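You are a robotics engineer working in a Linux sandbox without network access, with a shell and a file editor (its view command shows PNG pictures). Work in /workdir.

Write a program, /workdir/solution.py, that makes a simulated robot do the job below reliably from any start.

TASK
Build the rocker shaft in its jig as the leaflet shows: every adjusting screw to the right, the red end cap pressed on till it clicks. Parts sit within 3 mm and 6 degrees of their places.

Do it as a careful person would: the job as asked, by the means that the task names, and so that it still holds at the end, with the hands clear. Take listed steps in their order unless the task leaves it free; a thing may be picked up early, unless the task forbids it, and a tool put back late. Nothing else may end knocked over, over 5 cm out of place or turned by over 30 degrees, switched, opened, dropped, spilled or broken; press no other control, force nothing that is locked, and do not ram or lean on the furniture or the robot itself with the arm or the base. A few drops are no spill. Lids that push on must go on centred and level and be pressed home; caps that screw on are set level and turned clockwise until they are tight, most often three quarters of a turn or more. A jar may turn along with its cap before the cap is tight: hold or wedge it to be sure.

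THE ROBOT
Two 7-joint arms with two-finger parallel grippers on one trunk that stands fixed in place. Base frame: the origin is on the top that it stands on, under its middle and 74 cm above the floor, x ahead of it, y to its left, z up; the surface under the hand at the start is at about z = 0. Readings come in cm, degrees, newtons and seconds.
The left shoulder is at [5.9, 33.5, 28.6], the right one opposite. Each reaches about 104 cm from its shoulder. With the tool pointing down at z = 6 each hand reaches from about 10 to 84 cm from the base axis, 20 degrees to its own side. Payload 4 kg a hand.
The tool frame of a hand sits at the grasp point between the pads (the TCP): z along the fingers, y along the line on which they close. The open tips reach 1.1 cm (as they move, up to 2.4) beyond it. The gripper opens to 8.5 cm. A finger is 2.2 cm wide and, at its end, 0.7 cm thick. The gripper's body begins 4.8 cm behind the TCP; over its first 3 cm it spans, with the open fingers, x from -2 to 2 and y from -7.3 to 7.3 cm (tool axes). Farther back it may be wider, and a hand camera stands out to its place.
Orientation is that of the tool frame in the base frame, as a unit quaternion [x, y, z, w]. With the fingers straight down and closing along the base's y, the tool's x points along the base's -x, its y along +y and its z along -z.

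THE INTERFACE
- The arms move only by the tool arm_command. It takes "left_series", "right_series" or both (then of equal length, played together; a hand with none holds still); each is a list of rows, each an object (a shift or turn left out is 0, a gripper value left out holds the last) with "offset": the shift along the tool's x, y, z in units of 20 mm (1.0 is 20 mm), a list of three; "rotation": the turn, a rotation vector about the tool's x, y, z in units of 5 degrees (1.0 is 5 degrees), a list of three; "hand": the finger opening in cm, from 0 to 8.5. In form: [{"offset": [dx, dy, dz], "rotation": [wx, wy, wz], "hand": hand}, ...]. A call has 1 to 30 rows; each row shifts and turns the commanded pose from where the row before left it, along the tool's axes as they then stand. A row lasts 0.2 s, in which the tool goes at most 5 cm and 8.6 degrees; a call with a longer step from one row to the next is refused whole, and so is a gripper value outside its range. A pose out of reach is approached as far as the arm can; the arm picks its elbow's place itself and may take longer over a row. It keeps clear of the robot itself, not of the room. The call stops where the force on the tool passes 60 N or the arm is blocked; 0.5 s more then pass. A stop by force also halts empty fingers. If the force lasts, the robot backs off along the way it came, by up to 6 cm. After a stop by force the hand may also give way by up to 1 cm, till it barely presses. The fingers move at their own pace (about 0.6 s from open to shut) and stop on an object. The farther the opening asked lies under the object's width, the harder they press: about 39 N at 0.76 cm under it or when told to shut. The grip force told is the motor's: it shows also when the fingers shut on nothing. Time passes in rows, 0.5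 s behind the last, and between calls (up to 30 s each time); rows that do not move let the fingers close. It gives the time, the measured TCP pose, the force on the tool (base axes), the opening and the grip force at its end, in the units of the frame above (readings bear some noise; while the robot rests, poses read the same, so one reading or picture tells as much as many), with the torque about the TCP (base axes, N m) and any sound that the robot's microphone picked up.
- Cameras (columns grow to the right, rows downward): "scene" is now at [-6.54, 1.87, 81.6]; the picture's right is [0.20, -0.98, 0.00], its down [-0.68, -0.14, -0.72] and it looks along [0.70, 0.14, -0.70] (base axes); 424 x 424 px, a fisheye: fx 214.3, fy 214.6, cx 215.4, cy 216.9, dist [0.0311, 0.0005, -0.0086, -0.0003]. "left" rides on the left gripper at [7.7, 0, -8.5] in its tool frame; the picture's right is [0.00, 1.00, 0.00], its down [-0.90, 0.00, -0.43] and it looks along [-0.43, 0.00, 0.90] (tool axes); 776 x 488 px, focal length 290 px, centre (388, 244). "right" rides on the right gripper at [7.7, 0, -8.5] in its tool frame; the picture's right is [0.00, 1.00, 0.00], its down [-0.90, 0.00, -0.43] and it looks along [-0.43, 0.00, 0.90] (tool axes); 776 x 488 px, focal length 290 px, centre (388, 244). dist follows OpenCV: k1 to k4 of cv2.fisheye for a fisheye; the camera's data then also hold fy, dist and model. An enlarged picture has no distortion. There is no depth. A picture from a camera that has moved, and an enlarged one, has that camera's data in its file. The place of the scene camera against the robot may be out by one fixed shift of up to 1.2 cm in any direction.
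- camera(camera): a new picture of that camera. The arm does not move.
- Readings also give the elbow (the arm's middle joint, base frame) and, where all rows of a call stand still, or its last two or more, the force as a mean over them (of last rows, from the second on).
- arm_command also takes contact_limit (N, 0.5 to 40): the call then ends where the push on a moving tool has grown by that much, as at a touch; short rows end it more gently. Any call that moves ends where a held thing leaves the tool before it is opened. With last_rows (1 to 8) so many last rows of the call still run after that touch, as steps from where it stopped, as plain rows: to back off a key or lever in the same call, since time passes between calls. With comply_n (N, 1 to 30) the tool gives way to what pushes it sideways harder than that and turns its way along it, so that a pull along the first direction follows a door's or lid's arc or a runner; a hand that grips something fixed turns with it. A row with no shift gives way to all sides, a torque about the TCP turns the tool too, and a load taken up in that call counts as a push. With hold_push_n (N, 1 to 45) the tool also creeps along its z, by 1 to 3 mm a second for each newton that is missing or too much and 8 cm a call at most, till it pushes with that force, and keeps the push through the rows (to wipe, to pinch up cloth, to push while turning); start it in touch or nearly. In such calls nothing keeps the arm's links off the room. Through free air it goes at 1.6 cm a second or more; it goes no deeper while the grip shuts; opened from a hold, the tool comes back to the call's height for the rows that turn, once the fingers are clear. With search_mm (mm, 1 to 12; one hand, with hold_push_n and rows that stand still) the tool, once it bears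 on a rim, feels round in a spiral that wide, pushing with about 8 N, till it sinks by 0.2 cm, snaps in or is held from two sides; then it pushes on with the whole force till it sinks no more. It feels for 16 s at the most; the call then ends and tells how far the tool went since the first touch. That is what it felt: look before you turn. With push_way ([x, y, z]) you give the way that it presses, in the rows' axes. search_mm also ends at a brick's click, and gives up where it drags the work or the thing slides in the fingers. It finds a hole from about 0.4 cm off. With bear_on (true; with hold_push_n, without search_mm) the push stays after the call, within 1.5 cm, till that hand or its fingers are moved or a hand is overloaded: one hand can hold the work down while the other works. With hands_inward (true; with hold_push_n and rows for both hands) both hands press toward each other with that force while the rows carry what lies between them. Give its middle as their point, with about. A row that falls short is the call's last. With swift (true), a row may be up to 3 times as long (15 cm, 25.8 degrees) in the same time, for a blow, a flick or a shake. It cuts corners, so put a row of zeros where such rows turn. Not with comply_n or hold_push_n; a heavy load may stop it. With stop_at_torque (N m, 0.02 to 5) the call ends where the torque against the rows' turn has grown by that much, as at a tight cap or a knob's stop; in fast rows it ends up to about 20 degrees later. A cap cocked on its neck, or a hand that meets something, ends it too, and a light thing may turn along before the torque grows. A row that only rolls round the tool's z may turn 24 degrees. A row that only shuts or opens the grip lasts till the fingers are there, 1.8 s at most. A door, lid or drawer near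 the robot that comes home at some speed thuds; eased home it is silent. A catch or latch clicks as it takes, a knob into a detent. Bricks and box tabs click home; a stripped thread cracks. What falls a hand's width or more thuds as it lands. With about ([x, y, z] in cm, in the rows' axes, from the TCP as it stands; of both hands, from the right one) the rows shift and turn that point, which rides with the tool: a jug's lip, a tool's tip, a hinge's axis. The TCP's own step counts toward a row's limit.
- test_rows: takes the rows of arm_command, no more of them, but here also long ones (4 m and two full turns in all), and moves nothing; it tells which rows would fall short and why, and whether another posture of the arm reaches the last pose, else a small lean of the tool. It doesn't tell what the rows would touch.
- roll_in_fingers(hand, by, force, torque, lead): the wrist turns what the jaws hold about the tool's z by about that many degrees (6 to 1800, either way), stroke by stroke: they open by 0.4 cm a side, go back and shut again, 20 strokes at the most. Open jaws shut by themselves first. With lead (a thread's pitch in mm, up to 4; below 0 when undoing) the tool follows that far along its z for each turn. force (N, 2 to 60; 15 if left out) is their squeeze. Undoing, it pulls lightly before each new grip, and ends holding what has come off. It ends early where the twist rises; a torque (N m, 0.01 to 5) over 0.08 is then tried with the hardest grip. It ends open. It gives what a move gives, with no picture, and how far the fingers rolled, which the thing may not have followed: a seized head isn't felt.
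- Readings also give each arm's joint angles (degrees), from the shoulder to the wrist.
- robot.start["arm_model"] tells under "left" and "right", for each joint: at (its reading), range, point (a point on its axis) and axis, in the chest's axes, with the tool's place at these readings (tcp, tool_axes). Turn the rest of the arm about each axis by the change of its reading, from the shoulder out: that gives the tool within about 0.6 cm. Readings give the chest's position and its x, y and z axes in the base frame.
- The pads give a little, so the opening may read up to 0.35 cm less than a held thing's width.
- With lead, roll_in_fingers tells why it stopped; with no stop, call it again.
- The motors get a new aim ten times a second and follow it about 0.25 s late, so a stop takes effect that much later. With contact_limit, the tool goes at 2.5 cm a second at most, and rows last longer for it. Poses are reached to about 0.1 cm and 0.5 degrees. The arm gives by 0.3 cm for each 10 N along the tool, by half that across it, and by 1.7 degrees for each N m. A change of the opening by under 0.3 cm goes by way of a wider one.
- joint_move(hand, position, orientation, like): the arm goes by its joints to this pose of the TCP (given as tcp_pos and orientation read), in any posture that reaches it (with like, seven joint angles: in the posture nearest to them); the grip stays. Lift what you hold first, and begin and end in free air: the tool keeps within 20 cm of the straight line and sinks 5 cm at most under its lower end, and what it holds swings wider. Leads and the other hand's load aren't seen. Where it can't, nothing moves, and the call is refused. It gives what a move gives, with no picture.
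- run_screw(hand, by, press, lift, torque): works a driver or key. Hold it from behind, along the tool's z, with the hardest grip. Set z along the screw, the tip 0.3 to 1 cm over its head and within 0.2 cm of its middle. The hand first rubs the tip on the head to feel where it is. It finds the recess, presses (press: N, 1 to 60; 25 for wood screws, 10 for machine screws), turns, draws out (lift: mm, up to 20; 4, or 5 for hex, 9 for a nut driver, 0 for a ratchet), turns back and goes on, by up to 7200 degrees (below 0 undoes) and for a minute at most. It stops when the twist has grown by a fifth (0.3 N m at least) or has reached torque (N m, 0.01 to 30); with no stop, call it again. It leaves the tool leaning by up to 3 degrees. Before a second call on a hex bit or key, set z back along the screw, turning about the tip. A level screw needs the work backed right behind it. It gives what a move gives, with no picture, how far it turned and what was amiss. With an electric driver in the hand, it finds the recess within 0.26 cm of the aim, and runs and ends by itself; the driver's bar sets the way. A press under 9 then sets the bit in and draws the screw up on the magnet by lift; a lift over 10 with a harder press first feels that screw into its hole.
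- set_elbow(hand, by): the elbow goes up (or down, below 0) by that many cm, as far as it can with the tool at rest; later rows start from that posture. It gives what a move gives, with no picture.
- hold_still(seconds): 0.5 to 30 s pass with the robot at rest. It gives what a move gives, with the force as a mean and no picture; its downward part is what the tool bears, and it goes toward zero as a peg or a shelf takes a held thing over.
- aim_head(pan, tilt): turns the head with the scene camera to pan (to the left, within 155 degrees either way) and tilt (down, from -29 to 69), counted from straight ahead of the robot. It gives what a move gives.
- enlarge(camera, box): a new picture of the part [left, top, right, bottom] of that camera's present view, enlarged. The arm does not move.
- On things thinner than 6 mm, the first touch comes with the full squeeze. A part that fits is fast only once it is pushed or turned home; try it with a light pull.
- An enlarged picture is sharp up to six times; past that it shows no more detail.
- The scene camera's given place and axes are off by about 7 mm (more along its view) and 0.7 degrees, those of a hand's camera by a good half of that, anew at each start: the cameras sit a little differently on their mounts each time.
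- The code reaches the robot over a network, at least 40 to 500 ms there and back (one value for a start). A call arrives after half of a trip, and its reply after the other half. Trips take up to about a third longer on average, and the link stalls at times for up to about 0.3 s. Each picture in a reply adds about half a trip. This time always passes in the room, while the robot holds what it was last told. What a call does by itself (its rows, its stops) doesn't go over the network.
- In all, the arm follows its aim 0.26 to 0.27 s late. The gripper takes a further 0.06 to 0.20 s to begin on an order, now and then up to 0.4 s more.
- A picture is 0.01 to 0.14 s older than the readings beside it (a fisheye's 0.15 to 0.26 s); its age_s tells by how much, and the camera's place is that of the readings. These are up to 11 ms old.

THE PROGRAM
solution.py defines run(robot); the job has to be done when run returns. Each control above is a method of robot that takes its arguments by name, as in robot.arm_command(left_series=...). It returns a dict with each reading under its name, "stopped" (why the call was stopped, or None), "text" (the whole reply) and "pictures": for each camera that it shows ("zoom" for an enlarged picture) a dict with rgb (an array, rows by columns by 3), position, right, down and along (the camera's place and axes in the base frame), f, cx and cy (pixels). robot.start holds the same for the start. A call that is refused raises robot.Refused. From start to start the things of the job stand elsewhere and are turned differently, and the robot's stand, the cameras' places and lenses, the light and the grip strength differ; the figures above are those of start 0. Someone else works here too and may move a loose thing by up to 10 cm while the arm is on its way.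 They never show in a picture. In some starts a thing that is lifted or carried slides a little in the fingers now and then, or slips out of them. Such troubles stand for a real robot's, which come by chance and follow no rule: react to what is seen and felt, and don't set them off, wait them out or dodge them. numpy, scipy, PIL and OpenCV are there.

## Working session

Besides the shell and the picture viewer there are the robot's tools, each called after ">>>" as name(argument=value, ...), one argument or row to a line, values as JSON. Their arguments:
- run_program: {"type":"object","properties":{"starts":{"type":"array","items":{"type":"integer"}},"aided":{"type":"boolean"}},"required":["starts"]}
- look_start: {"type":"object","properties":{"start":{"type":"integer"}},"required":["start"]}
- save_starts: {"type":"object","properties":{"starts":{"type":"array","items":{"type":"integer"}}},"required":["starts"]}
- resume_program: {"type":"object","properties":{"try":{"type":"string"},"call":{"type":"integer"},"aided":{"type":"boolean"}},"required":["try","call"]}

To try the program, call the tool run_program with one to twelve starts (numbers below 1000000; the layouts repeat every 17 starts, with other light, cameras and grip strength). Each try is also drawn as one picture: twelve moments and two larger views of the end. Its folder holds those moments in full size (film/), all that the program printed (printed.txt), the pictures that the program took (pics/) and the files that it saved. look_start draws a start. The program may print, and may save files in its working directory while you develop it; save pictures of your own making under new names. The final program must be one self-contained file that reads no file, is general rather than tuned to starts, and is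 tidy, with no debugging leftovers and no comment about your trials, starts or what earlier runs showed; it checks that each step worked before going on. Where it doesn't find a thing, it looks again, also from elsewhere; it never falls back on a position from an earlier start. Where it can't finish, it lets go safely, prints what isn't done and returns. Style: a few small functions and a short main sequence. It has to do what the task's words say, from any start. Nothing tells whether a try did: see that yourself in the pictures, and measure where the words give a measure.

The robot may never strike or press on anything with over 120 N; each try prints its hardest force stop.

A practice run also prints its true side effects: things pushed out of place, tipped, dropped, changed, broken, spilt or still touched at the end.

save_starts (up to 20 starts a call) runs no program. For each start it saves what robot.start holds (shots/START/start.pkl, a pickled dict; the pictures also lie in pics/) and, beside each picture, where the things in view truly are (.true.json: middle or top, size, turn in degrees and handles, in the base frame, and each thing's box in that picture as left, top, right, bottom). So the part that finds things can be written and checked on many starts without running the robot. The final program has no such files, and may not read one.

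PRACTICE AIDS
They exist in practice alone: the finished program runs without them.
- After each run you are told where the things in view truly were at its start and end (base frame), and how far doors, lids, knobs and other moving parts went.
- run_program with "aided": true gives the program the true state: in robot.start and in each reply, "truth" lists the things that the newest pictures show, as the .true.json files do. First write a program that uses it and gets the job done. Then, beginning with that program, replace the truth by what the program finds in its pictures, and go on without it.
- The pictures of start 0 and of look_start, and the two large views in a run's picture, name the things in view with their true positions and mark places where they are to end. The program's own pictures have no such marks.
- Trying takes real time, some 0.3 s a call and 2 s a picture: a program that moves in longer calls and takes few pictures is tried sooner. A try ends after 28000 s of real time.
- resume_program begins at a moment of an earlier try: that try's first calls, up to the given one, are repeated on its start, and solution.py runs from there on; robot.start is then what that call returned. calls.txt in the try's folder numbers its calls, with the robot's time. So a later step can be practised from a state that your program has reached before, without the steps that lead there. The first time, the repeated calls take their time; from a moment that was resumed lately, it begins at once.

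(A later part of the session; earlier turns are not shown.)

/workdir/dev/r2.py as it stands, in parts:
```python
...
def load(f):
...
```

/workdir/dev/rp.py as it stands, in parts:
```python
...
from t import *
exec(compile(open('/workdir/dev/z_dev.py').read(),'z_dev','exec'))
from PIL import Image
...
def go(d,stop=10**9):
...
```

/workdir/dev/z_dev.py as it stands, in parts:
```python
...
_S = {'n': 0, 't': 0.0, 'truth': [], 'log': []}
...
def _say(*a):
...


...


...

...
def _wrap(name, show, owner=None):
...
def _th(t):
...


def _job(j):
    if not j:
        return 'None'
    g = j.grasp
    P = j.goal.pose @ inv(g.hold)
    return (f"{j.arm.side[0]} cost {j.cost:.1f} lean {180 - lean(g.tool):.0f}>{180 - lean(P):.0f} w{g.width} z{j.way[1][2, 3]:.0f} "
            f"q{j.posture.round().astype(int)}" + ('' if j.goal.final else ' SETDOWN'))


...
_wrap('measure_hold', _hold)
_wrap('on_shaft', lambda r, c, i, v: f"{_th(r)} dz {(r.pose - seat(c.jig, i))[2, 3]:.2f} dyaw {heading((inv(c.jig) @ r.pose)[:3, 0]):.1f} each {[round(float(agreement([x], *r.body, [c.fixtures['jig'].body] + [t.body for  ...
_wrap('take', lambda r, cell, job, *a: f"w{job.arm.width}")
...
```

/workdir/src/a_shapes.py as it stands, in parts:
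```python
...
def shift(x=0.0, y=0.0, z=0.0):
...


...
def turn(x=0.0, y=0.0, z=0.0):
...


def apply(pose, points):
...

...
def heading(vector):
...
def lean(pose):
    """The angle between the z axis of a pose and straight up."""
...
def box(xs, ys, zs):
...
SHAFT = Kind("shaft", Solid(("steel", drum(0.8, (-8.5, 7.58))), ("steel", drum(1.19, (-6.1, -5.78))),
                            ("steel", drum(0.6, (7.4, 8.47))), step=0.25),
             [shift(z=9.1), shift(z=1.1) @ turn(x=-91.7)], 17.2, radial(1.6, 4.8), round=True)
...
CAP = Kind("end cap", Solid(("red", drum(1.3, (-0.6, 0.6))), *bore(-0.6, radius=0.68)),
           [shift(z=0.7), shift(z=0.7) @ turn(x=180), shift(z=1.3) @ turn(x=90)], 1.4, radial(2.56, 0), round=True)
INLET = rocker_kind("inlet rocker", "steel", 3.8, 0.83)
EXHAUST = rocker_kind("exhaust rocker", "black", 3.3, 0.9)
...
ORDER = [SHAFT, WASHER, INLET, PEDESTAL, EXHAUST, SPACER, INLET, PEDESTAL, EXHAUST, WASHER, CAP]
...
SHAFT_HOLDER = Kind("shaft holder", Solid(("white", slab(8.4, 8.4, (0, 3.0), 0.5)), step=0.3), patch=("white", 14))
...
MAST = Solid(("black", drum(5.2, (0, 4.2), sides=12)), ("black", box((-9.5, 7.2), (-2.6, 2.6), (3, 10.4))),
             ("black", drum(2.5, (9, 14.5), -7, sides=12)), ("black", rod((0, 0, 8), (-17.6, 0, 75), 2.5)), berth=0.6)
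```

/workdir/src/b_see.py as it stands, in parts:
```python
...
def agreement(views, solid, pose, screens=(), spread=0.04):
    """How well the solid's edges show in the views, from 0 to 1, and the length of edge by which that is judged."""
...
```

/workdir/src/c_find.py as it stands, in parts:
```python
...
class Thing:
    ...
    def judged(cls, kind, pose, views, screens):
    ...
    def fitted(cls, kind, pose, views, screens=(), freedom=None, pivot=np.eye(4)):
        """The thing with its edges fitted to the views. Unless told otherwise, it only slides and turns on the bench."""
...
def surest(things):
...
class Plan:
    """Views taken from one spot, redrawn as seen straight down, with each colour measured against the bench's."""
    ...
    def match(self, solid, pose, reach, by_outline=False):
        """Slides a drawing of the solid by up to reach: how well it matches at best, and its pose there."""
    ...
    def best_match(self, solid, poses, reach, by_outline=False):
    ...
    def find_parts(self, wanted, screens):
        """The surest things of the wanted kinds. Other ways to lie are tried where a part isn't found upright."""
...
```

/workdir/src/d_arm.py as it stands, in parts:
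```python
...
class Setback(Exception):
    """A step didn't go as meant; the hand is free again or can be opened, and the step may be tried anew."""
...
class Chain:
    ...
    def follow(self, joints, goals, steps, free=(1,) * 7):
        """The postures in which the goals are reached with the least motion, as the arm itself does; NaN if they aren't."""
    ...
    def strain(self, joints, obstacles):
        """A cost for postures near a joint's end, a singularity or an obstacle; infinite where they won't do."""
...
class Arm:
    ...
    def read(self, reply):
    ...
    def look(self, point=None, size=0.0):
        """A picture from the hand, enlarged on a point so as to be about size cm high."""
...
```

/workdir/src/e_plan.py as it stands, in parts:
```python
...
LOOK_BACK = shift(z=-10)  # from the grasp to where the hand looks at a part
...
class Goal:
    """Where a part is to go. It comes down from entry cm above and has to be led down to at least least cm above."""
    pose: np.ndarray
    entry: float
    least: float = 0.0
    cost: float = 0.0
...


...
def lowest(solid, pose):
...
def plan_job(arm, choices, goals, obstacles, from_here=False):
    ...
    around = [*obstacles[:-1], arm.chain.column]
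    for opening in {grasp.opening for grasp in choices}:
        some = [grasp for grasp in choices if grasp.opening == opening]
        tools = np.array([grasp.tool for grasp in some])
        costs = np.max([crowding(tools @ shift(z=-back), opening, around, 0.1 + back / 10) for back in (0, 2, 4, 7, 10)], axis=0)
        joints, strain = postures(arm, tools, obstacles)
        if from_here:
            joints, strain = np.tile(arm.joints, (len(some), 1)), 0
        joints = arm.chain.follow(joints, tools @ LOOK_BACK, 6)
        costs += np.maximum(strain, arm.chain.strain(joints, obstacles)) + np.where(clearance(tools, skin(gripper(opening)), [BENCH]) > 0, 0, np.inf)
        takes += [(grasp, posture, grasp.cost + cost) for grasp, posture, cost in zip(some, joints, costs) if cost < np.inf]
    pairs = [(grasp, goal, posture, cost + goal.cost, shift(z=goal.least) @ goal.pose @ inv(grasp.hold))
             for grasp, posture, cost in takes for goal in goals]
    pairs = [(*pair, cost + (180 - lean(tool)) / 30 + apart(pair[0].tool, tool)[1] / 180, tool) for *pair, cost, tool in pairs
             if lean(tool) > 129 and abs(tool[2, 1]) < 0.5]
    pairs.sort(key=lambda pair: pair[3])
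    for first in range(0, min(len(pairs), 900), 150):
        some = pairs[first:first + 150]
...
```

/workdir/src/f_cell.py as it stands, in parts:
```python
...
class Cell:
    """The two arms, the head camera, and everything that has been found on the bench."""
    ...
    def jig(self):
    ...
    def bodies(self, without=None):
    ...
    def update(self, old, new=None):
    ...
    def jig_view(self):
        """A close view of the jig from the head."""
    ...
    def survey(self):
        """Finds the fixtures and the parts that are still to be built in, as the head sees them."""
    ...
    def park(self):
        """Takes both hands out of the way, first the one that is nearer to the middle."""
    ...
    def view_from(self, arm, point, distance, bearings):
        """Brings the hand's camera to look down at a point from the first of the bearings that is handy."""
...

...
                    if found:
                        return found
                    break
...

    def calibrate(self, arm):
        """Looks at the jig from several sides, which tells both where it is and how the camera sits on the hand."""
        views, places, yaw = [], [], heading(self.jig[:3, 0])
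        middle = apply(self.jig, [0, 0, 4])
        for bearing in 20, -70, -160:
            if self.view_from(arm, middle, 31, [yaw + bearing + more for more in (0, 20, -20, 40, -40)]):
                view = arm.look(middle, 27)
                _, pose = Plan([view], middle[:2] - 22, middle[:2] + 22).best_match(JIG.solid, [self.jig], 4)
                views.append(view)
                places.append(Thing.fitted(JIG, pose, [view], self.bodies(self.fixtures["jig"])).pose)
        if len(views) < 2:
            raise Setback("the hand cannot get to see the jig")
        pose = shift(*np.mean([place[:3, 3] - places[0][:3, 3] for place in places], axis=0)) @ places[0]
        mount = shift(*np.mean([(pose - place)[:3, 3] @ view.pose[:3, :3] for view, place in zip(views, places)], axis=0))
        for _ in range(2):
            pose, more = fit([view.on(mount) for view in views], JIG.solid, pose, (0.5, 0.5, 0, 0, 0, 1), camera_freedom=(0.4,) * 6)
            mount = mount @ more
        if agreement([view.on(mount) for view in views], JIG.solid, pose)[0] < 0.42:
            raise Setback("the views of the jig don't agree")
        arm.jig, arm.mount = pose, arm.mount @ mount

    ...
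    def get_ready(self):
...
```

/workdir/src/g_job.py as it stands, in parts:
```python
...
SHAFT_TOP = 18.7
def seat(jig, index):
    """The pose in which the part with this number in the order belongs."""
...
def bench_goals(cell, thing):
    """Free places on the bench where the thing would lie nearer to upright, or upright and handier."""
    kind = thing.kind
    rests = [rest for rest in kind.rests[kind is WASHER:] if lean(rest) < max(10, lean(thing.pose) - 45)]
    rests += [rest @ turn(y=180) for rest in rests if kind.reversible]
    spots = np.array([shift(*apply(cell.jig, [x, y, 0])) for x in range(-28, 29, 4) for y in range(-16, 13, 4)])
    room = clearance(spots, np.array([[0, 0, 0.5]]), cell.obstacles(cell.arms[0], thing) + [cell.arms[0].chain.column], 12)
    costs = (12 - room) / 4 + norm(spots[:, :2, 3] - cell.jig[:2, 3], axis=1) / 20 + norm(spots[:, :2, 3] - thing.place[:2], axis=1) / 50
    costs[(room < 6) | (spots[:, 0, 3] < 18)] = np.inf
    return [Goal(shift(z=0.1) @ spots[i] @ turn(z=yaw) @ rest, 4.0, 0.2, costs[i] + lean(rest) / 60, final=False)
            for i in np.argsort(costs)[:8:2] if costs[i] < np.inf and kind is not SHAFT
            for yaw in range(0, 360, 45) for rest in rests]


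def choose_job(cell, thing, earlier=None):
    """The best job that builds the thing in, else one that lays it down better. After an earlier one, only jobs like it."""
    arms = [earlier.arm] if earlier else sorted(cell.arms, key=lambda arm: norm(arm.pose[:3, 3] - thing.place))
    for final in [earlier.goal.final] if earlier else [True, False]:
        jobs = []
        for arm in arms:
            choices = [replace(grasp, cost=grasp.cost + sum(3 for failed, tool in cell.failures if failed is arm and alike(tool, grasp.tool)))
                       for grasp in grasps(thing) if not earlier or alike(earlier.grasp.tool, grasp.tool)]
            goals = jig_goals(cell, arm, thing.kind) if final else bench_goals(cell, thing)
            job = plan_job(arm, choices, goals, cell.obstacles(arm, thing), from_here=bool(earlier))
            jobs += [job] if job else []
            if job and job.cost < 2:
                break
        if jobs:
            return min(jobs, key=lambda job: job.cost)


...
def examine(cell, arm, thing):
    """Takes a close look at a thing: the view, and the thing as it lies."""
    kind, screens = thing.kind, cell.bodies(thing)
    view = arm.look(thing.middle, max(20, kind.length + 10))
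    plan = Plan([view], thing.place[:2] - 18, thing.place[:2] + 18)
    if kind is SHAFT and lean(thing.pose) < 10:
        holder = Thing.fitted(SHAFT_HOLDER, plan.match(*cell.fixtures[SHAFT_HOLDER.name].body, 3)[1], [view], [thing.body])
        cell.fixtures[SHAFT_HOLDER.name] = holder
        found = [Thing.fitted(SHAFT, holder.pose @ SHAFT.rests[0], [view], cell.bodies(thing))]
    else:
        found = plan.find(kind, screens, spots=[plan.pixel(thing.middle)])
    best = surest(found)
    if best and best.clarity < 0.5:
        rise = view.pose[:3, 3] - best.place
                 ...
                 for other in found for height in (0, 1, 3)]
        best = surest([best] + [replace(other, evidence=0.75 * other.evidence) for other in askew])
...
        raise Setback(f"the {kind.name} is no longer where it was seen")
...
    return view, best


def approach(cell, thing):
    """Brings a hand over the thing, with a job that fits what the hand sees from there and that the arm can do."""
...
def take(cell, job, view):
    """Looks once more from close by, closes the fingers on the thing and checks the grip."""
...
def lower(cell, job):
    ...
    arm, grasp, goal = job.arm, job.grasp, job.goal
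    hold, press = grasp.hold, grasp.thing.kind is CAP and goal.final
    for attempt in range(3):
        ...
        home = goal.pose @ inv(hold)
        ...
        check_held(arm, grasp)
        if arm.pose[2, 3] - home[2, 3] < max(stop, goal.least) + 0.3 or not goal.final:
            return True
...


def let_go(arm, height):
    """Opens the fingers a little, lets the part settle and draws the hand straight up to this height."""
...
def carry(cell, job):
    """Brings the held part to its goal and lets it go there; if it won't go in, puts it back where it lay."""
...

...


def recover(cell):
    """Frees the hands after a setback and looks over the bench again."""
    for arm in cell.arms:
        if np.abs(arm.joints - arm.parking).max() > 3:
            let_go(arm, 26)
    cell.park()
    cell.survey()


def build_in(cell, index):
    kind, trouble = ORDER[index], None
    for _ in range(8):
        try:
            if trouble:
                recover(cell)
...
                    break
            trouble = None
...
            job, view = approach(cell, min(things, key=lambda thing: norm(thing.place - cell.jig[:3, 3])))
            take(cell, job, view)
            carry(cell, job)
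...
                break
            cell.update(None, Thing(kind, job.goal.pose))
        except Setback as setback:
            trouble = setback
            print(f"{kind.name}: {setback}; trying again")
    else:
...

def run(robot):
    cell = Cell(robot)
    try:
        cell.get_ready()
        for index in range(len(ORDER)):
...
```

>>> run_program(
  starts=[0,4],
  aided=true,
)

```text
start 0: the program ran to its end; ended at 147 s after 67 calls; force stops 0; side effects: none; picture: runs/014_start0/film.png
truly, at the start (base frame, cm): rocker shaft middle [49.6, 12.1, 9.1], turned -109.0 degrees; thrust washer middle [36.8, -16.6, 1.8], turned -107.0 degrees; inlet rocker middle [20.8, 23.2, 0.8], turned -66.0 degrees; rocker pedestal middle [34.6, 28.9, 1.0], turned -77.0 degrees; exhaust rocker middle [23.4, -17.8, 0.8], turned -171.0 degrees; spacer tube middle [51.5, 21.0, 1.1], turned -46.0 degrees; inlet rocker middle [38.6, 19.3, 0.8], turned -9.0 degrees; rocker pedestal middle [15.1, 2.6, 1.0], turned -104.0 degrees; exhaust rocker middle [12.3, -22.7, 0.8], turned -101.0 degrees; thrust washer middle [35.2, -21.9, 1.8], turned -107.0 degrees; end cap middle [30.1, -8.8, 0.7], turned -115.0 degrees; shaft holder middle [49.6, 12.1, 1.5], turned -109.0 degrees; leaflet middle [55.4, -19.6, 13.3], turned -89.0 degrees; washer holder middle [36.0, -19.3, 1.1], turned -107.0 degrees
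truly, at the end (base frame, cm): rocker shaft middle [49.6, 12.1, 9.1], turned -109.0 degrees; thrust washer middle [36.8, -16.6, 1.8], turned -107.0 degrees; inlet rocker middle [20.8, 23.2, 0.8], turned -66.0 degrees; rocker pedestal middle [34.6, 28.9, 1.0], turned -77.0 degrees; exhaust rocker middle [23.4, -17.8, 0.8], turned -171.0 degrees; spacer tube middle [51.5, 21.0, 1.1], turned -46.0 degrees; inlet rocker middle [38.6, 19.3, 0.8], turned -9.0 degrees; rocker pedestal middle [15.1, 2.6, 1.0], turned -104.0 degrees; exhaust rocker middle [12.3, -22.7, 0.8], turned -101.0 degrees; thrust washer middle [35.2, -21.9, 1.8], turned -107.0 degrees; end cap middle [30.1, -8.8, 0.7], turned -115.0 degrees; shaft holder middle [49.6, 12.1, 1.5], turned -109.0 degrees; leaflet middle [55.4, -19.6, 13.3], turned -89.0 degrees; washer holder middle [36.0, -19.3, 1.1], turned -107.0 degrees
 20  1] ped[13  4  1] exh[ 11 -22   1] ped[33 30  1] end[29 -8  1] spa[51 22  1] was[ 36 -16   2] was[ 34 -21   2] (6.9)
   [28 67s] calibrate right jig [ 30.95   3.97   0.   -90.09   0.  ] mount [ 0.35 -0.19 -0.42] [ 0.16 -0.24 -0.2 ] (1.1)
   [48 113s] calibrate left jig [ 30.95   3.97   0.   -89.93   0.  ] mount [-0.16 -0.18  0.01] [-0.63 -0.07 -0.  ] (1.1)
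   [60 127s] survey ['jig', 'wall', 'leaflet', 'bin', 'shaft holder', 'washer holder'] sha[50 12  9] exh[ 23 -18   1] inl[21 23  1] ped[14  3  1] ped[34 29  1] exh[ 12 -23   1] inl[39 19  1] end[30 -9  1] spa[52 21  1] was[ 37 -17   2] was[ 35 -22   2] (4.7)
   [60 127s] choose_job l cost 0.5 lean 0>0 w1.6 z20 q[ 26  26   0  82   0  71 114] (0.5)
Traceback (most recent call last):
  File "solution.py", line 1402, in run
    _run(_Rec(robot))
    ~~~~^^^^^^^^^^^^^
  File "solution.py", line 1298, in run
    build_in(cell, index)
    ~~~~~~~~^^^^^^^^^^^^^
  File "solution.py", line 1277, in build_in
    job, view = approach(cell, min(things, key=lambda thing: norm(thing.place - cell.jig[:3, 3])))
                ~~~~~~~~^^^^^^^^^^^^^^^^^^^^^^^^^^^^^^^^^^^^^^^^^^^^^^^^^^^^^^^^^^^^^^^^^^^^^^^^^^
  File "solution.py", line 1146, in approach
    view, thing = examine(cell, job.arm, thing)
                  ~~~~~~~^^^^^^^^^^^^^^^^^^^^^^
  File "solution.py", line 1363, in g
    r = f(*a, **k)
  File "solution.py", line 1120, in examine
    holder = Thing.fitted(SHAFT_HOLDER, plan.best_match(*cell.fixtures[SHAFT_HOLDER.name].body, 3)[1], [view], [thing.body])
                                        ~~~~~~~~~~~~~~~^^^^^^^^^^^^^^^^^^^^^^^^^^^^^^^^^^^^^^^^^^^
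  File "solution.py", line 456, in best_match
    return max((self.match(solid, pose, reach, by_outline) for pose in poses), key=lambda found: found[0])
  File "solution.py", line 456, in <genexpr>
    return max((self.match(solid, pose, reach, by_outline) for pose in poses), key=lambda found: found[0])
                ~~~~~~~~~~^^^^^^^^^^^^^^^^^^^^^^^^^^^^^^^^
  File "solution.py", line 433, in match
    origin = np.floor(self.pixel(apply(pose, solid.points)).min(0)).astype(int) - rim
                                 ~~~~~^^^^^^^^^^^^^^^^^^^^
  File "solution.py", line 33, in apply
    return np.asarray(points) @ pose[..., :3, :3].swapaxes(-1, -2) + (pose[:3, 3] if pose.ndim == 2 else pose[:, None, :3, 3])
                                ~~~~^^^^^^^^^^^^^
IndexError: too many indices for array: array is 1-dimensional, but 2 were indexed

   [67 147s] END

start 4: the program ran to its end; ended at 107 s after 56 calls; force stops 0; side effects: none; picture: runs/014_start4/film.png
truly, at the start (base frame, cm): rocker shaft middle [35.9, -0.8, 9.1], turned -54.0 degrees; thrust washer middle [38.4, -15.4, 1.8], turned -44.0 degrees; inlet rocker middle [3.3, 12.4, 0.8], turned 28.0 degrees; rocker pedestal middle [-6.4, -11.6, 1.0], turned -177.0 degrees; exhaust rocker middle [17.5, -28.0, 0.8], turned -47.0 degrees; inlet rocker middle [1.0, -19.2, 0.8], turned -5.0 degrees; rocker pedestal middle [32.5, -34.3, 1.0], turned -61.0 degrees; exhaust rocker middle [32.0, -49.6, 0.8], turned 1.0 degrees; thrust washer middle [42.5, -19.2, 1.8], turned -44.0 degrees; end cap middle [44.6, -27.5, 0.7], turned 171.0 degrees; leaflet middle [65.8, -13.6, 13.3], turned -31.0 degrees; shaft holder middle [35.9, -0.8, 1.5], turned -54.0 degrees; washer holder middle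 [40.5, -17.3, 1.1], turned -44.0 degrees
truly, at the end (base frame, cm): rocker shaft middle [35.9, -0.8, 9.1], turned -54.0 degrees; thrust washer middle [38.4, -15.4, 1.8], turned -44.0 degrees; inlet rocker middle [3.3, 12.4, 0.8], turned 28.0 degrees; rocker pedestal middle [-6.4, -11.6, 1.0], turned -177.0 degrees; exhaust rocker middle [17.5, -28.0, 0.8], turned -47.0 degrees; spacer tube middle [9.6, -15.0, 1.1], turned -173.0 degrees; inlet rocker middle [1.0, -19.2, 0.8], turned -5.0 degrees; rocker pedestal middle [32.5, -34.3, 1.0], turned -61.0 degrees; exhaust rocker middle [32.0, -49.6, 0.8], turned 1.0 degrees; thrust washer middle [42.5, -19.2, 1.8], turned -44.0 degrees; end cap middle [44.6, -27.5, 0.7], turned 171.0 degrees; shaft holder middle [35.9, -0.8, 1.5], turned -54.0 degrees; washer holder middle [40.5, -17.3, 1.1], turned -44.0 degrees; leaflet middle [65.8, -13.6, 13.3], turned -31.0 degrees
0 -19   1] exh[ 31 -49   1] ped[ 30 -35   1] spa[  8 -15   1] end[ 43 -27   1] was[ 37 -15   2] was[ 41 -19   2] (6.9)
   [25 45s] calibrate left jig [ 26.28 -17.71   0.   -44.97   0.  ] mount [-0.54 -0.03 -0.08] [0.26 0.08 0.14] (1.2)
   [40 85s] calibrate right jig [ 26.29 -17.71   0.   -45.35   0.  ] mount [-0.16 -0.43  0.02] [-0.01  0.1   0.06] (1.1)
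   [50 93s] survey ['jig', 'wall', 'leaflet', 'bin', 'shaft holder', 'washer holder'] sha[36 -1  9] inl[ 4 13  1] exh[ 18 -28   1] exh[ 32 -50   1] inl[  2 -19   1] ped[ -6 -11   1] ped[ 32 -35   1] spa[ 10 -15   1] end[ 45 -28   1] was[ 39 -15   2] was[ 43 -19   2] (4.5)
   [50 93s] choose_job l cost 0.7 lean 0>0 w1.6 z35 q[48 22  0 89  0 69 66] (0.5)
Traceback (most recent call last):
  File "solution.py", line 1402, in run
    _run(_Rec(robot))
    ~~~~^^^^^^^^^^^^^
  File "solution.py", line 1298, in run
    build_in(cell, index)
    ~~~~~~~~^^^^^^^^^^^^^
  File "solution.py", line 1277, in build_in
    job, view = approach(cell, min(things, key=lambda thing: norm(thing.place - cell.jig[:3, 3])))
                ~~~~~~~~^^^^^^^^^^^^^^^^^^^^^^^^^^^^^^^^^^^^^^^^^^^^^^^^^^^^^^^^^^^^^^^^^^^^^^^^^^
  File "solution.py", line 1146, in approach
    view, thing = examine(cell, job.arm, thing)
                  ~~~~~~~^^^^^^^^^^^^^^^^^^^^^^
  File "solution.py", line 1363, in g
    r = f(*a, **k)
  File "solution.py", line 1120, in examine
    holder = Thing.fitted(SHAFT_HOLDER, plan.best_match(*cell.fixtures[SHAFT_HOLDER.name].body, 3)[1], [view], [thing.body])
                                        ~~~~~~~~~~~~~~~^^^^^^^^^^^^^^^^^^^^^^^^^^^^^^^^^^^^^^^^^^^
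  File "solution.py", line 456, in best_match
    return max((self.match(solid, pose, reach, by_outline) for pose in poses), key=lambda found: found[0])
  File "solution.py", line 456, in <genexpr>
    return max((self.match(solid, pose, reach, by_outline) for pose in poses), key=lambda found: found[0])
                ~~~~~~~~~~^^^^^^^^^^^^^^^^^^^^^^^^^^^^^^^^
  File "solution.py", line 433, in match
    origin = np.floor(self.pixel(apply(pose, solid.points)).min(0)).astype(int) - rim
                                 ~~~~~^^^^^^^^^^^^^^^^^^^^
  File "solution.py", line 33, in apply
    return np.asarray(points) @ pose[..., :3, :3].swapaxes(-1, -2) + (pose[:3, 3] if pose.ndim == 2 else pose[:, None, :3, 3])
                                ~~~~^^^^^^^^^^^^^
IndexError: too many indices for array: array is 1-dimensional, but 2 were indexed

   [56 106s] END
```

```bash
cd /workdir && python3 - <<'EOF'
p='src/e_plan.py'; s=open(p).read()
s=s.replace('''        joints = arm.chain.follow(joints, tools @ LOOK_BACK, 6)
        costs += strain + np.where''','''        joints = arm.chain.follow(joints, tools @ LOOK_BACK, 6)
        costs += np.maximum(strain, arm.chain.strain(joints, obstacles)) + np.where''')
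s=s.replace('''    least: float = 0.0
    cost: float = 0.0
''','''    least: float = 0.0
    cost: float = 0.0
    final: bool = True
''')
open(p,'w').write(s)

p='src/f_cell.py'; s=open(p).read()
s=s.replace('''    def calibrate(self, arm):''','''    def search(self, kind):
        """Looks for a part with the hands' cameras, first where most of the bench is hidden from the head."""
        grid = apply(self.jig, box(range(-42, 43, 2), range(-36, 19, 2), (1,)))
        hidden = grid[self.plan.view.hidden(grid, [self.fixtures["jig"].body, (MAST, np.eye(4))])]
        points = apply(self.jig, box((-30, -12, 12, 30), (-26, -8, 10), (0,)))
        for point in sorted(points, key=lambda point: -(norm(hidden - point, axis=1) < 16).sum()):
            for arm in sorted(self.arms, key=lambda arm: norm(arm.pose[:3, 3] - point)):
                if self.view_from(arm, point, 32, range(0, 360, 45)):
                    found = Plan([arm.look(point, 42)], point[:2] - 30, point[:2] + 30).find_parts([kind], self.bodies())
                    self.loose += found
                    if found:
                        return found
                    break
        raise Setback(f"no {kind.name} is to be seen")

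    def calibrate(self, arm):''')
open(p,'w').write(s)

p='src/g_job.py'; s=open(p).read()
s=s.replace("plan.best_match(*cell.fixtures[SHAFT_HOLDER.name].body, 3)","plan.match(*cell.fixtures[SHAFT_HOLDER.name].body, 3)")
s=s.replace("2 + costs[i] + lean(rest) / 60)","costs[i] + lean(rest) / 60, final=False)")
s=s.replace("[earlier.goal.cost == 0]","[earlier.goal.final]")
s=s.replace("is CAP and goal.cost == 0","is CAP and goal.final")
s=s.replace("+ 0.3 or goal.cost:","+ 0.3 or not goal.final:")
s=s.replace('''    cell.update(thing, best if best and best.clarity > 0.38 else None)
    if best not in cell.loose:
        raise Setback(f"the {kind.name} is no longer where it was seen")
''','''    if not best or best.clarity < 0.38:
        raise Setback(f"the {kind.name} is no longer where it was seen")
    cell.update(thing, best)
''')
s=s[:s.index('def on_shaft')]+'''def on_shaft(cell, index, views):
    """The part with this number where it fits these views of the jig best, at its seat or above it."""
    kind, pose = ORDER[index], seat(cell.jig, index)
    screens = [cell.fixtures["jig"].body] + [thing.body for thing in cell.built[:index]]
    poses = [shift(z=height) @ pose for height in np.arange(0, 2 if kind is SHAFT else SHAFT_TOP + 0.3 - lowest(kind.solid, pose), 0.15)]
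    poses += [pose @ turn(z=yaw) for yaw in range(0, 360, 5) if kind in (INLET, EXHAUST)]
    best = surest(Thing.judged(kind, other, views, screens) for other in poses)
    return Thing.fitted(kind, best.pose, views, screens, (0.04, 0.04, 0.15, 0.5, 0.5, 0 if kind.round else 4))


def recover(cell):
    """Frees the hands after a setback and looks over the bench again."""
    for arm in cell.arms:
        if np.abs(arm.joints - arm.parking).max() > 3:
            let_go(arm, 26)
    cell.park()
    cell.survey()


def build_in(cell, index):
    kind, trouble = ORDER[index], None
    for _ in range(8):
        try:
            if trouble:
                recover(cell)
                if on_shaft(cell, index, [cell.jig_view()]).clarity > 0.45:
                    break
            trouble = None
            things = [thing for thing in cell.loose if thing.kind is kind] or cell.search(kind)
            job, view = approach(cell, min(things, key=lambda thing: norm(thing.place - cell.jig[:3, 3])))
            take(cell, job, view)
            carry(cell, job)
            if job.goal.final:
                place = seat(cell.jig, index)[:3, 3]
                on_shaft(cell, index, [cell.jig_view(), job.arm.look(place, 12 + 10 * (kind is SHAFT))])
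                break
            cell.update(None, Thing(kind, job.goal.pose))
        except Setback as setback:
            trouble = setback
            print(f"{kind.name}: {setback}; trying again")
    else:
        raise Setback(trouble)
    cell.built.append(Thing(kind, seat(cell.jig, index)))


def run(robot):
    cell = Cell(robot)
    try:
        cell.get_ready()
        for index in range(len(ORDER)):
            build_in(cell, index)
        print("The rocker shaft is built.")
    except Setback as setback:
        print(f"Not done: {setback}.")
    cell.park()
'''
open(p,'w').write(s)

p='dev/z_dev.py'; s=open(p).read()
s=s.replace('''    print(f"   [{_S['n']} {_S['t']:.0f}s]", *a)''','''    _print(f"[{_S['n']} {_S['t']:.0f}s]", *a, file=_S.get('out'), flush=True)


import builtins as _b
_print = _b.print


def print(*a):
    if _S.get('out'):
        _say('>>>', *a)
    _print(*[str(x)[-130:] if _S.get('out') else x for x in a])''')
s=s.replace('''def run(robot):
    try:''','''def run(robot):
    if type(robot).__name__ != 'Replay':
        _S['out'] = open('dev.txt', 'w')
    try:''')
s=s.replace("(' SETDOWN' if j.goal.pose[2, 3] < 4 else '')","('' if j.goal.final else ' SETDOWN')")
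s=s.replace("_wrap('on_shaft', lambda r, *a: _th(r))","_wrap('on_shaft', lambda r, c, i, v: f\"{_th(r)} dz {(r.pose - seat(c.jig, i))[2, 3]:.2f} dyaw {heading((inv(c.jig) @ r.pose)[:3, 0]):.1f} each {[round(float(agreement([x], *r.body, [c.fixtures['jig'].body] + [t.body for t in c.built[:i]])[0]), 2) for x in v]}\")")
open(p,'w').write(s)
EOF
sed -i 's/job.goal.cost else/not job.goal.final else/' dev/t13.py; ./mk.sh; cd dev; python3 -c "
from rp import *
go('014_start0')" | tail -5 | cut -c1-200
```

```text
1436 solution.py
[8 1s] survey ['jig', 'wall', 'leaflet', 'bin', 'shaft holder', 'washer holder'] sha[49 13  9] exh[ 22 -17   1] inl[20 24  1] inl[38 20  1] ped[13  4  1] exh[ 11 -22   1] ped[33 30  1] end[29 -8  1] s
[28 67s] calibrate right jig [ 30.95   3.97   0.   -90.09   0.  ] mount [ 0.35 -0.19 -0.42] [ 0.16 -0.24 -0.2 ] (1.6)
[48 113s] calibrate left jig [ 30.95   3.97   0.   -89.93   0.  ] mount [-0.16 -0.18  0.01] [-0.63 -0.07 -0.  ] (1.7)
[60 127s] survey ['jig', 'wall', 'leaflet', 'bin', 'shaft holder', 'washer holder'] sha[50 12  9] exh[ 23 -18   1] inl[21 23  1] ped[14  3  1] ped[34 29  1] exh[ 12 -23   1] inl[39 19  1] end[30 -9  1
[68 147s] END
```

>>> run_program(
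  starts=[0],
  aided=true,
)

```text
start 0: the program ran to its end; ended at 296 s after 159 calls; force stops 0; side effects: none; picture: runs/015_start0/film.png
truly, at the start (base frame, cm): rocker shaft middle [49.6, 12.1, 9.1], turned -109.0 degrees; thrust washer middle [36.8, -16.6, 1.8], turned -107.0 degrees; inlet rocker middle [20.8, 23.2, 0.8], turned -66.0 degrees; rocker pedestal middle [34.6, 28.9, 1.0], turned -77.0 degrees; exhaust rocker middle [23.4, -17.8, 0.8], turned -171.0 degrees; spacer tube middle [51.5, 21.0, 1.1], turned -46.0 degrees; inlet rocker middle [38.6, 19.3, 0.8], turned -9.0 degrees; rocker pedestal middle [15.1, 2.6, 1.0], turned -104.0 degrees; exhaust rocker middle [12.3, -22.7, 0.8], turned -101.0 degrees; thrust washer middle [35.2, -21.9, 1.8], turned -107.0 degrees; end cap middle [30.1, -8.8, 0.7], turned -115.0 degrees; shaft holder middle [49.6, 12.1, 1.5], turned -109.0 degrees; leaflet middle [55.4, -19.6, 13.3], turned -89.0 degrees; washer holder middle [36.0, -19.3, 1.1], turned -107.0 degrees
truly, at the end (base frame, cm): rocker shaft middle [41.5, 17.5, 1.0], turned 125.0 degrees; thrust washer middle [36.8, -16.6, 1.8], turned -107.0 degrees; inlet rocker middle [20.8, 23.2, 0.8], turned -66.0 degrees; rocker pedestal middle [34.6, 28.9, 1.0], turned -77.0 degrees; exhaust rocker middle [23.4, -17.8, 0.8], turned -171.0 degrees; spacer tube middle [51.5, 21.0, 1.1], turned -46.0 degrees; inlet rocker middle [37.8, 19.9, 0.8], turned -2.0 degrees; rocker pedestal middle [15.1, 2.6, 1.0], turned -104.0 degrees; exhaust rocker middle [12.3, -22.7, 0.8], turned -101.0 degrees; thrust washer middle [35.2, -21.9, 1.8], turned -107.0 degrees; end cap middle [30.1, -8.8, 0.7], turned -115.0 degrees
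shaft: stopped in row 11 (left hand): the held thing left the tool; the commanded pose is now the measured one; trying again
shaft: the shaft lies out of reach; trying again
shaft: the shaft lies out of reach; trying again
shaft: the shaft lies out of reach; trying again
shaft: the shaft lies out of reach; trying again
shaft: the shaft lies out of reach; trying again
shaft: the shaft lies out of reach; trying again
shaft: the shaft lies out of reach; trying again
Not done: the shaft lies out of reach.
```

```bash
cd /workdir && sed -n 5,18p runs/015_start0/dev.txt | cut -c1-260; cd dev; cat > calls.py <<'EOF'
import pickle,sys,glob,numpy as np
d=glob.glob(f'/workdir/runs/{sys.argv[1]}*')[0]; L=pickle.load(open(d+'/log.pkl','rb'))
for i in range(int(sys.argv[2]),min(int(sys.argv[3])+1,len(L))):
    n,kw,r=L[i]
    if isinstance(r,str): print(i,n,'REFUSED',r[:200]); continue
    h=kw.get('hand') or ('left' if 'left_series' in kw else 'right' if 'right_series' in kw else None)
    if h and f'{h}_tcp_pos' in r: print(i,n[:5],h[0],len(kw.get(h+'_series',[])),{k:v for k,v in kw.items() if k in('contact_limit','search_mm')} or '',r['time_s'],r[f'{h}_tcp_pos'],'F',r[f'{h}_force'],'w',r[f'{h}_width'],r[f'{h}_grasp_force'],(r['stopped'] or '')[:60])
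    else: print(i,n,r['text'][:150] if n=='test_rows' else '')
EOF
python3 calls.py 015_start0 67 82
```

```text
[60 128s] choose_job l cost 0.5 lean 0>0 w1.6 z20 q[ 26  26   0  82   0  71 -36] (0.5)
[67 146s] examine shaft [49.55 12.04  9.1  70.82  0.  ] c0.53 TRUE [49.6, 12.1, 9.1] -109.0 0 (0.1)
[67 146s] choose_job l cost 0.5 lean 0>0 w1.6 z20 q[ 25  26  -1  83   0  71 -37] (0.2)
[78 159s] take w1.57 (0.1)
[81 164s] measure_hold w1.57 d[-0.04  0.04  0.06] rot[-0.21  0.93  2.81] part [31.12  3.62 13.87 57.3   0.81] TRUE [31.1, 3.7, 14.0] -120.0 0 (0.3)
[86 171s] arm_command STOP stopped in row 5 (left hand): the force on the tool changed by as much as was asked; the commanded pose now li 
[88 172s] measure_hold w1.57 d[-0.19  0.04  0.38] rot[0.03 3.03 2.65] part [30.84  3.93 13.66 60.11  2.12] TRUE [30.9, 4.0, 14.1] -117.0 3 (0.4)
[93 178s] arm_command STOP stopped in row 6 (left hand): the force on the tool changed by as much as was asked; the commanded pose now li 
[96 197s] measure_hold w1.57 d[-0.78  0.09 -0.09] rot[-0.18 -7.49  0.48] part [30.16  4.12 14.26 63.63 10.47] TRUE [30.5, 4.2, 14.2] -118.0 8 (0.4)
[99 202s] arm_command STOP stopped in row 5 (left hand): the force on the tool changed by as much as was asked; the commanded pose now li 
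[100 203s] lower False tcp [31.    4.15 20.32] (1.1)
[101 206s] arm_command STOP stopped in row 11 (left hand): the held thing left the tool; the commanded pose is now the measured one 
[101 206s] >>> shaft: stopped in row 11 (left hand): the held thing left the tool; the commanded pose is now the measured one; trying again
[116 220s] survey ['jig', 'wall', 'leaflet', 'bin', 'shaft holder', 'washer holder'] exh[ 23 -18   1] exh[ 12 -23   1] ped[14  3  1] inl[38 20  1] ped[34 29  1] end[30 -9  1] spa[52 21  1] was[ 37 -17   2] was[ 35 -22   2] sha[42 18  1]/88 inl[21 23  1] (10.5)
67 enlarge 
68 test_rows every row is in reach
69 arm_c l 4  148.8 [49.5, 12.33, 18.79] F [0.3, -0.2, -0.2] w 2.83 0.0 
70 enlarge 
71 arm_c l 2  150.6 [49.69, 11.84, 18.02] F [0.3, -0.5, 0.3] w 2.83 0.0 
72 arm_c l 1  151.6 [49.53, 11.97, 18.02] F [-1.0, -0.6, 0.8] w 2.83 0.1 
73 arm_c l 1  152.6 [49.52, 11.99, 17.89] F [-0.3, 0.0, -0.6] w 2.83 0.0 
74 arm_c l 6 {'contact_limit': 8} 154.5 [49.58, 11.84, 15.24] F [-0.1, -0.3, -0.4] w 2.83 0.0 
75 arm_c l 1  155.5 [49.58, 12.07, 15.39] F [-0.6, 0.8, 0.5] w 2.83 0.0 
76 arm_c l 1  156.5 [49.45, 11.94, 15.37] F [0.4, 0.4, 0.1] w 2.83 0.1 
77 arm_c l 1  157.4 [49.56, 12.15, 15.36] F [-0.9, 0.7, -0.8] w 2.83 0.1 
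78 arm_c l 1  158.8 [49.56, 12.13, 15.38] F [0.4, -0.5, -0.5] w 1.57 39.1 
79 arm_c l 4  160.4 [49.39, 12.11, 18.44] F [-0.6, 0.0, -2.0] w 1.57 39.0 
80 arm_c l 15  164.2 [31.17, 3.64, 20.18] F [0.0, 0.7, -2.3] w 1.57 38.6 
81 enlarge 
82 arm_c l 1  165.9 [31.16, 4.12, 20.49] F [-1.1, 0.5, -2.0] w 1.57 38.6 
```

```bash
cd /workdir/dev; python3 calls.py 015_start0 83 102; python3 - <<'EOF'
import pickle,numpy as np
np.set_printoptions(precision=2,suppress=True,linewidth=200)
from scipy.spatial.transform import Rotation as R
L=pickle.load(open('/workdir/runs/015_start0/log.pkl','rb'))
prev=None
for i in range(66,87):
    n,kw,r=L[i]
    if 'left_tcp_pos' not in r: continue
    p=np.array(r['left_tcp_pos']); q=R.from_quat(r['left_orientation'])
    if prev is not None and n=='arm_command':
        P,Q=prev
        for row in kw['left_series']:
            P=P+Q.apply(np.array(row.get('offset',[0,0,0]))*2); Q=Q*R.from_rotvec(np.array(row.get('rotation',[0,0,0]))*5,degrees=True)
        print(i,'want',P,'got',p,'err',p-P,(q*Q.inv()).as_rotvec(degrees=True),np.array(r['left_joint angles']))
    prev=p,q
print(L[86][2]['text'][:700])
EOF
```

```text
83 arm_c l 1  166.9 [31.04, 3.92, 19.75] F [-0.3, 0.0, -2.1] w 1.57 38.8 
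84 arm_c l 1  167.9 [31.16, 4.11, 19.83] F [0.1, -0.5, -2.7] w 1.57 39.5 
85 arm_c l 1  168.9 [31.04, 3.98, 19.77] F [0.2, -0.4, -1.6] w 1.57 39.2 
86 arm_c l 7 {'contact_limit': 12} 170.7 [31.17, 4.1, 18.84] F [0.1, 0.8, -2.1] w 1.57 38.4 stopped in row 5 (left hand): the force on the tool changed 
87 arm_c l 2  171.9 [31.14, 3.97, 20.29] F [-0.9, -0.5, -1.6] w 1.57 38.8 
88 enlarge 
89 arm_c l 1  173.6 [31.54, 4.08, 20.79] F [0.2, -0.5, -1.9] w 1.57 38.6 
90 arm_c l 1  174.6 [31.41, 4.07, 20.16] F [1.1, 0.5, -2.5] w 1.57 39.2 
91 arm_c l 1  175.5 [31.53, 4.08, 20.11] F [-0.2, -0.1, -2.2] w 1.57 38.3 
92 arm_c l 1  176.5 [31.51, 3.97, 20.14] F [0.7, 0.0, -2.0] w 1.57 38.6 
93 arm_c l 8 {'contact_limit': 12} 178.5 [31.56, 3.97, 18.79] F [0.4, -0.2, -2.1] w 1.57 38.6 stopped in row 6 (left hand): the force on the tool changed 
94 arm_c l 5 {'search_mm': 4} 195.9 [31.73, 4.02, 18.72] F [0.0, -1.3, 6.0] w 1.57 38.7 
95 arm_c l 3  197.3 [31.25, 4.22, 20.36] F [-0.1, 0.6, -2.5] w 1.57 38.6 
96 enlarge 
97 arm_c l 2  199.2 [30.93, 4.05, 20.17] F [0.2, 0.2, -2.1] w 1.57 38.7 
98 arm_c l 1  200.2 [30.97, 4.05, 19.71] F [0.0, 0.4, -1.9] w 1.57 38.9 
99 arm_c l 8 {'contact_limit': 12} 202.0 [30.99, 3.99, 18.74] F [-0.8, -0.3, -2.6] w 1.57 38.5 stopped in row 5 (left hand): the force on the tool changed 
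100 arm_c l 2  203.2 [31.0, 4.15, 20.32] F [0.8, 0.9, -2.9] w 1.57 38.5 
101 arm_c l 15  206.2 [38.21, 19.0, 20.3] F [0.1, -0.3, 0.8] w 0.0 31.1 stopped in row 11 (left hand): the held thing left the tool;
102 arm_c l 4  208.0 [38.18, 18.97, 20.28] F [-0.3, 0.2, -0.3] w 0.6 0.1 
69 want [49.55 12.04 18.85] got [49.5  12.33 18.79] err [-0.05  0.29 -0.06] [-0.35  0.08 -0.04] [ 24.4  29.6  -1.   89.8   0.2  60.6 -36.2]
71 want [49.55 12.02 17.95] got [49.69 11.84 18.02] err [ 0.14 -0.18  0.07] [ 0.02 -0.23 -0.04] [ 25.2  30.5  -0.8  89.9   0.6  59.5 -37. ]
72 want [49.55 12.02 17.95] got [49.53 11.97 18.02] err [-0.02 -0.05  0.07] [-0.09 -0.24 -0.04] [ 25.1  30.2  -0.8  90.3   0.6  59.3 -36.9]
73 want [49.55 12.02 17.95] got [49.52 11.99 17.89] err [-0.03 -0.03 -0.06] [-0.03  0.34 -0.04] [ 24.9  30.6  -0.9  89.9   0.4  59.8 -36.7]
74 want [49.55 12.02 15.35] got [49.58 11.84 15.24] err [ 0.03 -0.18 -0.11] [ 0.01 -0.11 -0.04] [ 25.3  32.4  -0.8  92.3   0.6  55.1 -37.1]
75 want [49.55 12.02 15.35] got [49.58 12.07 15.39] err [0.03 0.05 0.04] [-0.09 -0.24 -0.04] [ 25.   32.2  -0.8  92.5   0.6  55.2 -36.9]
76 want [49.55 12.02 15.35] got [49.45 11.94 15.37] err [-0.1  -0.08  0.02] [-0.03  0.34 -0.04] [ 25.   32.4  -0.9  92.    0.4  55.8 -36.8]
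77 want [49.55 12.02 15.35] got [49.56 12.15 15.36] err [0.01 0.13 0.01] [ 0.02 -0.23 -0.04] [ 24.9  32.2  -0.8  92.6   0.6  55.1 -36.7]
78 want [49.56 12.15 15.36] got [49.56 12.13 15.38] err [ 0.   -0.02  0.02] [0. 0. 0.] [ 25.   32.1  -0.8  92.6   0.6  55.1 -36.8]
79 want [49.56 12.13 18.38] got [49.39 12.11 18.44] err [-0.17 -0.02  0.06] [-0.01  0.11 -0.  ] [ 25.1  29.8  -0.8  90.3   0.5  59.9 -36.8]
80 want [30.97  3.98 20.35] got [31.17  3.64 20.18] err [ 0.2  -0.34 -0.17] [0.23 0.11 0.07] [ 41.5  18.  -10.  106.1   3.7  56.4 -53.2]
82 want [31.11  4.   20.41] got [31.16  4.12 20.49] err [0.05 0.12 0.08] [ 0.03 -0.47  0.01] [ 41.2  17.6  -9.4 106.2   3.   57.  -54.7]
83 want [31.11  4.   19.81] got [31.04  3.92 19.75] err [-0.07 -0.08 -0.06] [ 0.13  0.22 -0.1 ] [ 41.2  18.5  -9.5 106.4   2.8  56.2 -54.6]
84 want [31.11  4.   19.81] got [31.16  4.11 19.83] err [0.05 0.11 0.02] [-0.1   0.21  0.47] [ 41.   18.4  -9.4 106.5   2.7  56.3 -54.7]
85 want [31.11  4.   19.81] got [31.04  3.98 19.77] err [-0.07 -0.02 -0.04] [ 0.01  0.22 -0.22] [ 41.1  18.4  -9.5 106.5   2.8  56.3 -54.5]
86 want [31.11  4.   16.31] got [31.17  4.1  18.84] err [0.06 0.1  2.53] [ 0.02 -0.01 -0.1 ] [ 41.1  19.1  -9.3 107.6   3.1  54.4 -54.6]
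time_s: 170.7
left_tcp_pos: [31.17, 4.1, 18.84]
left_orientation: [1.0, 0.024, -0.008, -0.002]
left_force: [0.1, 0.8, -2.1]
left_moment: [-0.03, 0.0, -0.04]
left_width: 1.57
left_grasp_force: 38.4
left_joint angles: [41.1, 19.1, -9.3, 107.6, 3.1, 54.4, -54.6]
left_elbow: [16.59, 24.43, 68.52]
right_tcp_pos: [19.53, -56.38, 46.0]
right_orientation: [0.866, -0.5, -0.002, 0.0]
right_force: [0.2, 0.5, -0.6]
right_moment: [0.04, 0.02, -0.01]
right_width: 8.52
right_grasp_force: 0.1
right_joint angles: [-52.4, -5.2, 6.7, 83.4, 0.7, 102.0, -0.8]
right_elbow: [3.29, -30.2, 70.41]
left joints allow a turn about the tool's z of: [300.0, -200.0]
chest position: [0.03, -0.01, 28.59]
chest axes: [[1.0, 0
```

```bash
cd /workdir && grep -n "def go" -A22 dev/x6.py | head -50; cat > solution.py <<'EOF'
import numpy as np, pickle
from scipy.spatial.transform import Rotation as R
def run(robot):
    L=[]; r=robot.hold_still(seconds=0.5)
    def step(d,n=1,w=(0,0,0),tail=0):
        nonlocal r
        Q=R.from_quat(r['left_orientation']); p=np.array(r['left_tcp_pos'])
        rows=[{'offset':(Q.inv().apply(d)/2/n).tolist(),'rotation':(Q.inv().apply(w)/5/n).tolist()}]*n+[{}]*tail
        r=robot.arm_command(left_series=rows)
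        L.append((d,n,w,tail,np.array(r['left_tcp_pos'])-p,(R.from_quat(r['left_orientation'])*Q.inv()).as_rotvec(degrees=True),r['left_joint angles']))
    step([0,0,3],3)
    for ax in (0,1,2):
        e=np.eye(3)[ax]
        for a in (.5,.1,.05,.02,.02,-.02,-.02,-.05,-.1,.1,-.1,.2,-.2,-.5,.05,.05):
            step(e*a)
    for a in (.3,-.3,.3,-.3): step(np.array([0,a,0]),10)
    for a in (.3,-.3,.3,-.3): step(np.array([0,a,0]),1,tail=8)
    for i in range(3):
        step([0,0,2],2); 
        for j in range(4): step([0,0,-.5],2)
    pickle.dump(L,open('x7.pkl','wb'))
EOF
```

```text
(no output)
```

>>> resume_program(
  try="015_start0",
  call=81,
)

```text
start 0: the program ran to its end; ended at 254 s after 73 calls; force stops 0; side effects: rk shaft is still touched; picture: runs/016_start0/film.png
truly, at the start (base frame, cm): rocker shaft middle [49.6, 12.1, 9.1], turned -109.0 degrees; thrust washer middle [36.8, -16.6, 1.8], turned -107.0 degrees; inlet rocker middle [20.8, 23.2, 0.8], turned -66.0 degrees; rocker pedestal middle [34.6, 28.9, 1.0], turned -77.0 degrees; exhaust rocker middle [23.4, -17.8, 0.8], turned -171.0 degrees; spacer tube middle [51.5, 21.0, 1.1], turned -46.0 degrees; inlet rocker middle [38.6, 19.3, 0.8], turned -9.0 degrees; rocker pedestal middle [15.1, 2.6, 1.0], turned -104.0 degrees; exhaust rocker middle [12.3, -22.7, 0.8], turned -101.0 degrees; thrust washer middle [35.2, -21.9, 1.8], turned -107.0 degrees; end cap middle [30.1, -8.8, 0.7], turned -115.0 degrees; shaft holder middle [49.6, 12.1, 1.5], turned -109.0 degrees; leaflet middle [55.4, -19.6, 13.3], turned -89.0 degrees; washer holder middle [36.0, -19.3, 1.1], turned -107.0 degrees
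truly, at the end (base frame, cm): rocker shaft middle [31.2, 4.0, 16.8], turned -122.0 degrees; thrust washer middle [36.8, -16.6, 1.8], turned -107.0 degrees; inlet rocker middle [20.8, 23.2, 0.8], turned -66.0 degrees; rocker pedestal middle [34.6, 28.9, 1.0], turned -77.0 degrees; exhaust rocker middle [23.4, -17.8, 0.8], turned -171.0 degrees; spacer tube middle [51.5, 21.0, 1.1], turned -46.0 degrees; inlet rocker middle [38.6, 19.3, 0.8], turned -9.0 degrees; rocker pedestal middle [15.1, 2.6, 1.0], turned -104.0 degrees; exhaust rocker middle [12.3, -22.7, 0.8], turned -101.0 degrees; thrust washer middle [35.2, -21.9, 1.8], turned -107.0 degrees; end cap middle [30.1, -8.8, 0.7], turned -115.0 degrees; shaft holder middle [49.5, 12.1, 1.5], turned -109.0 degrees; washer holder middle [36.0, -19.3, 1.1], turned -107.0 degrees; leaflet middle [55.4, -19.6, 13.3], turned -89.0 degrees
```

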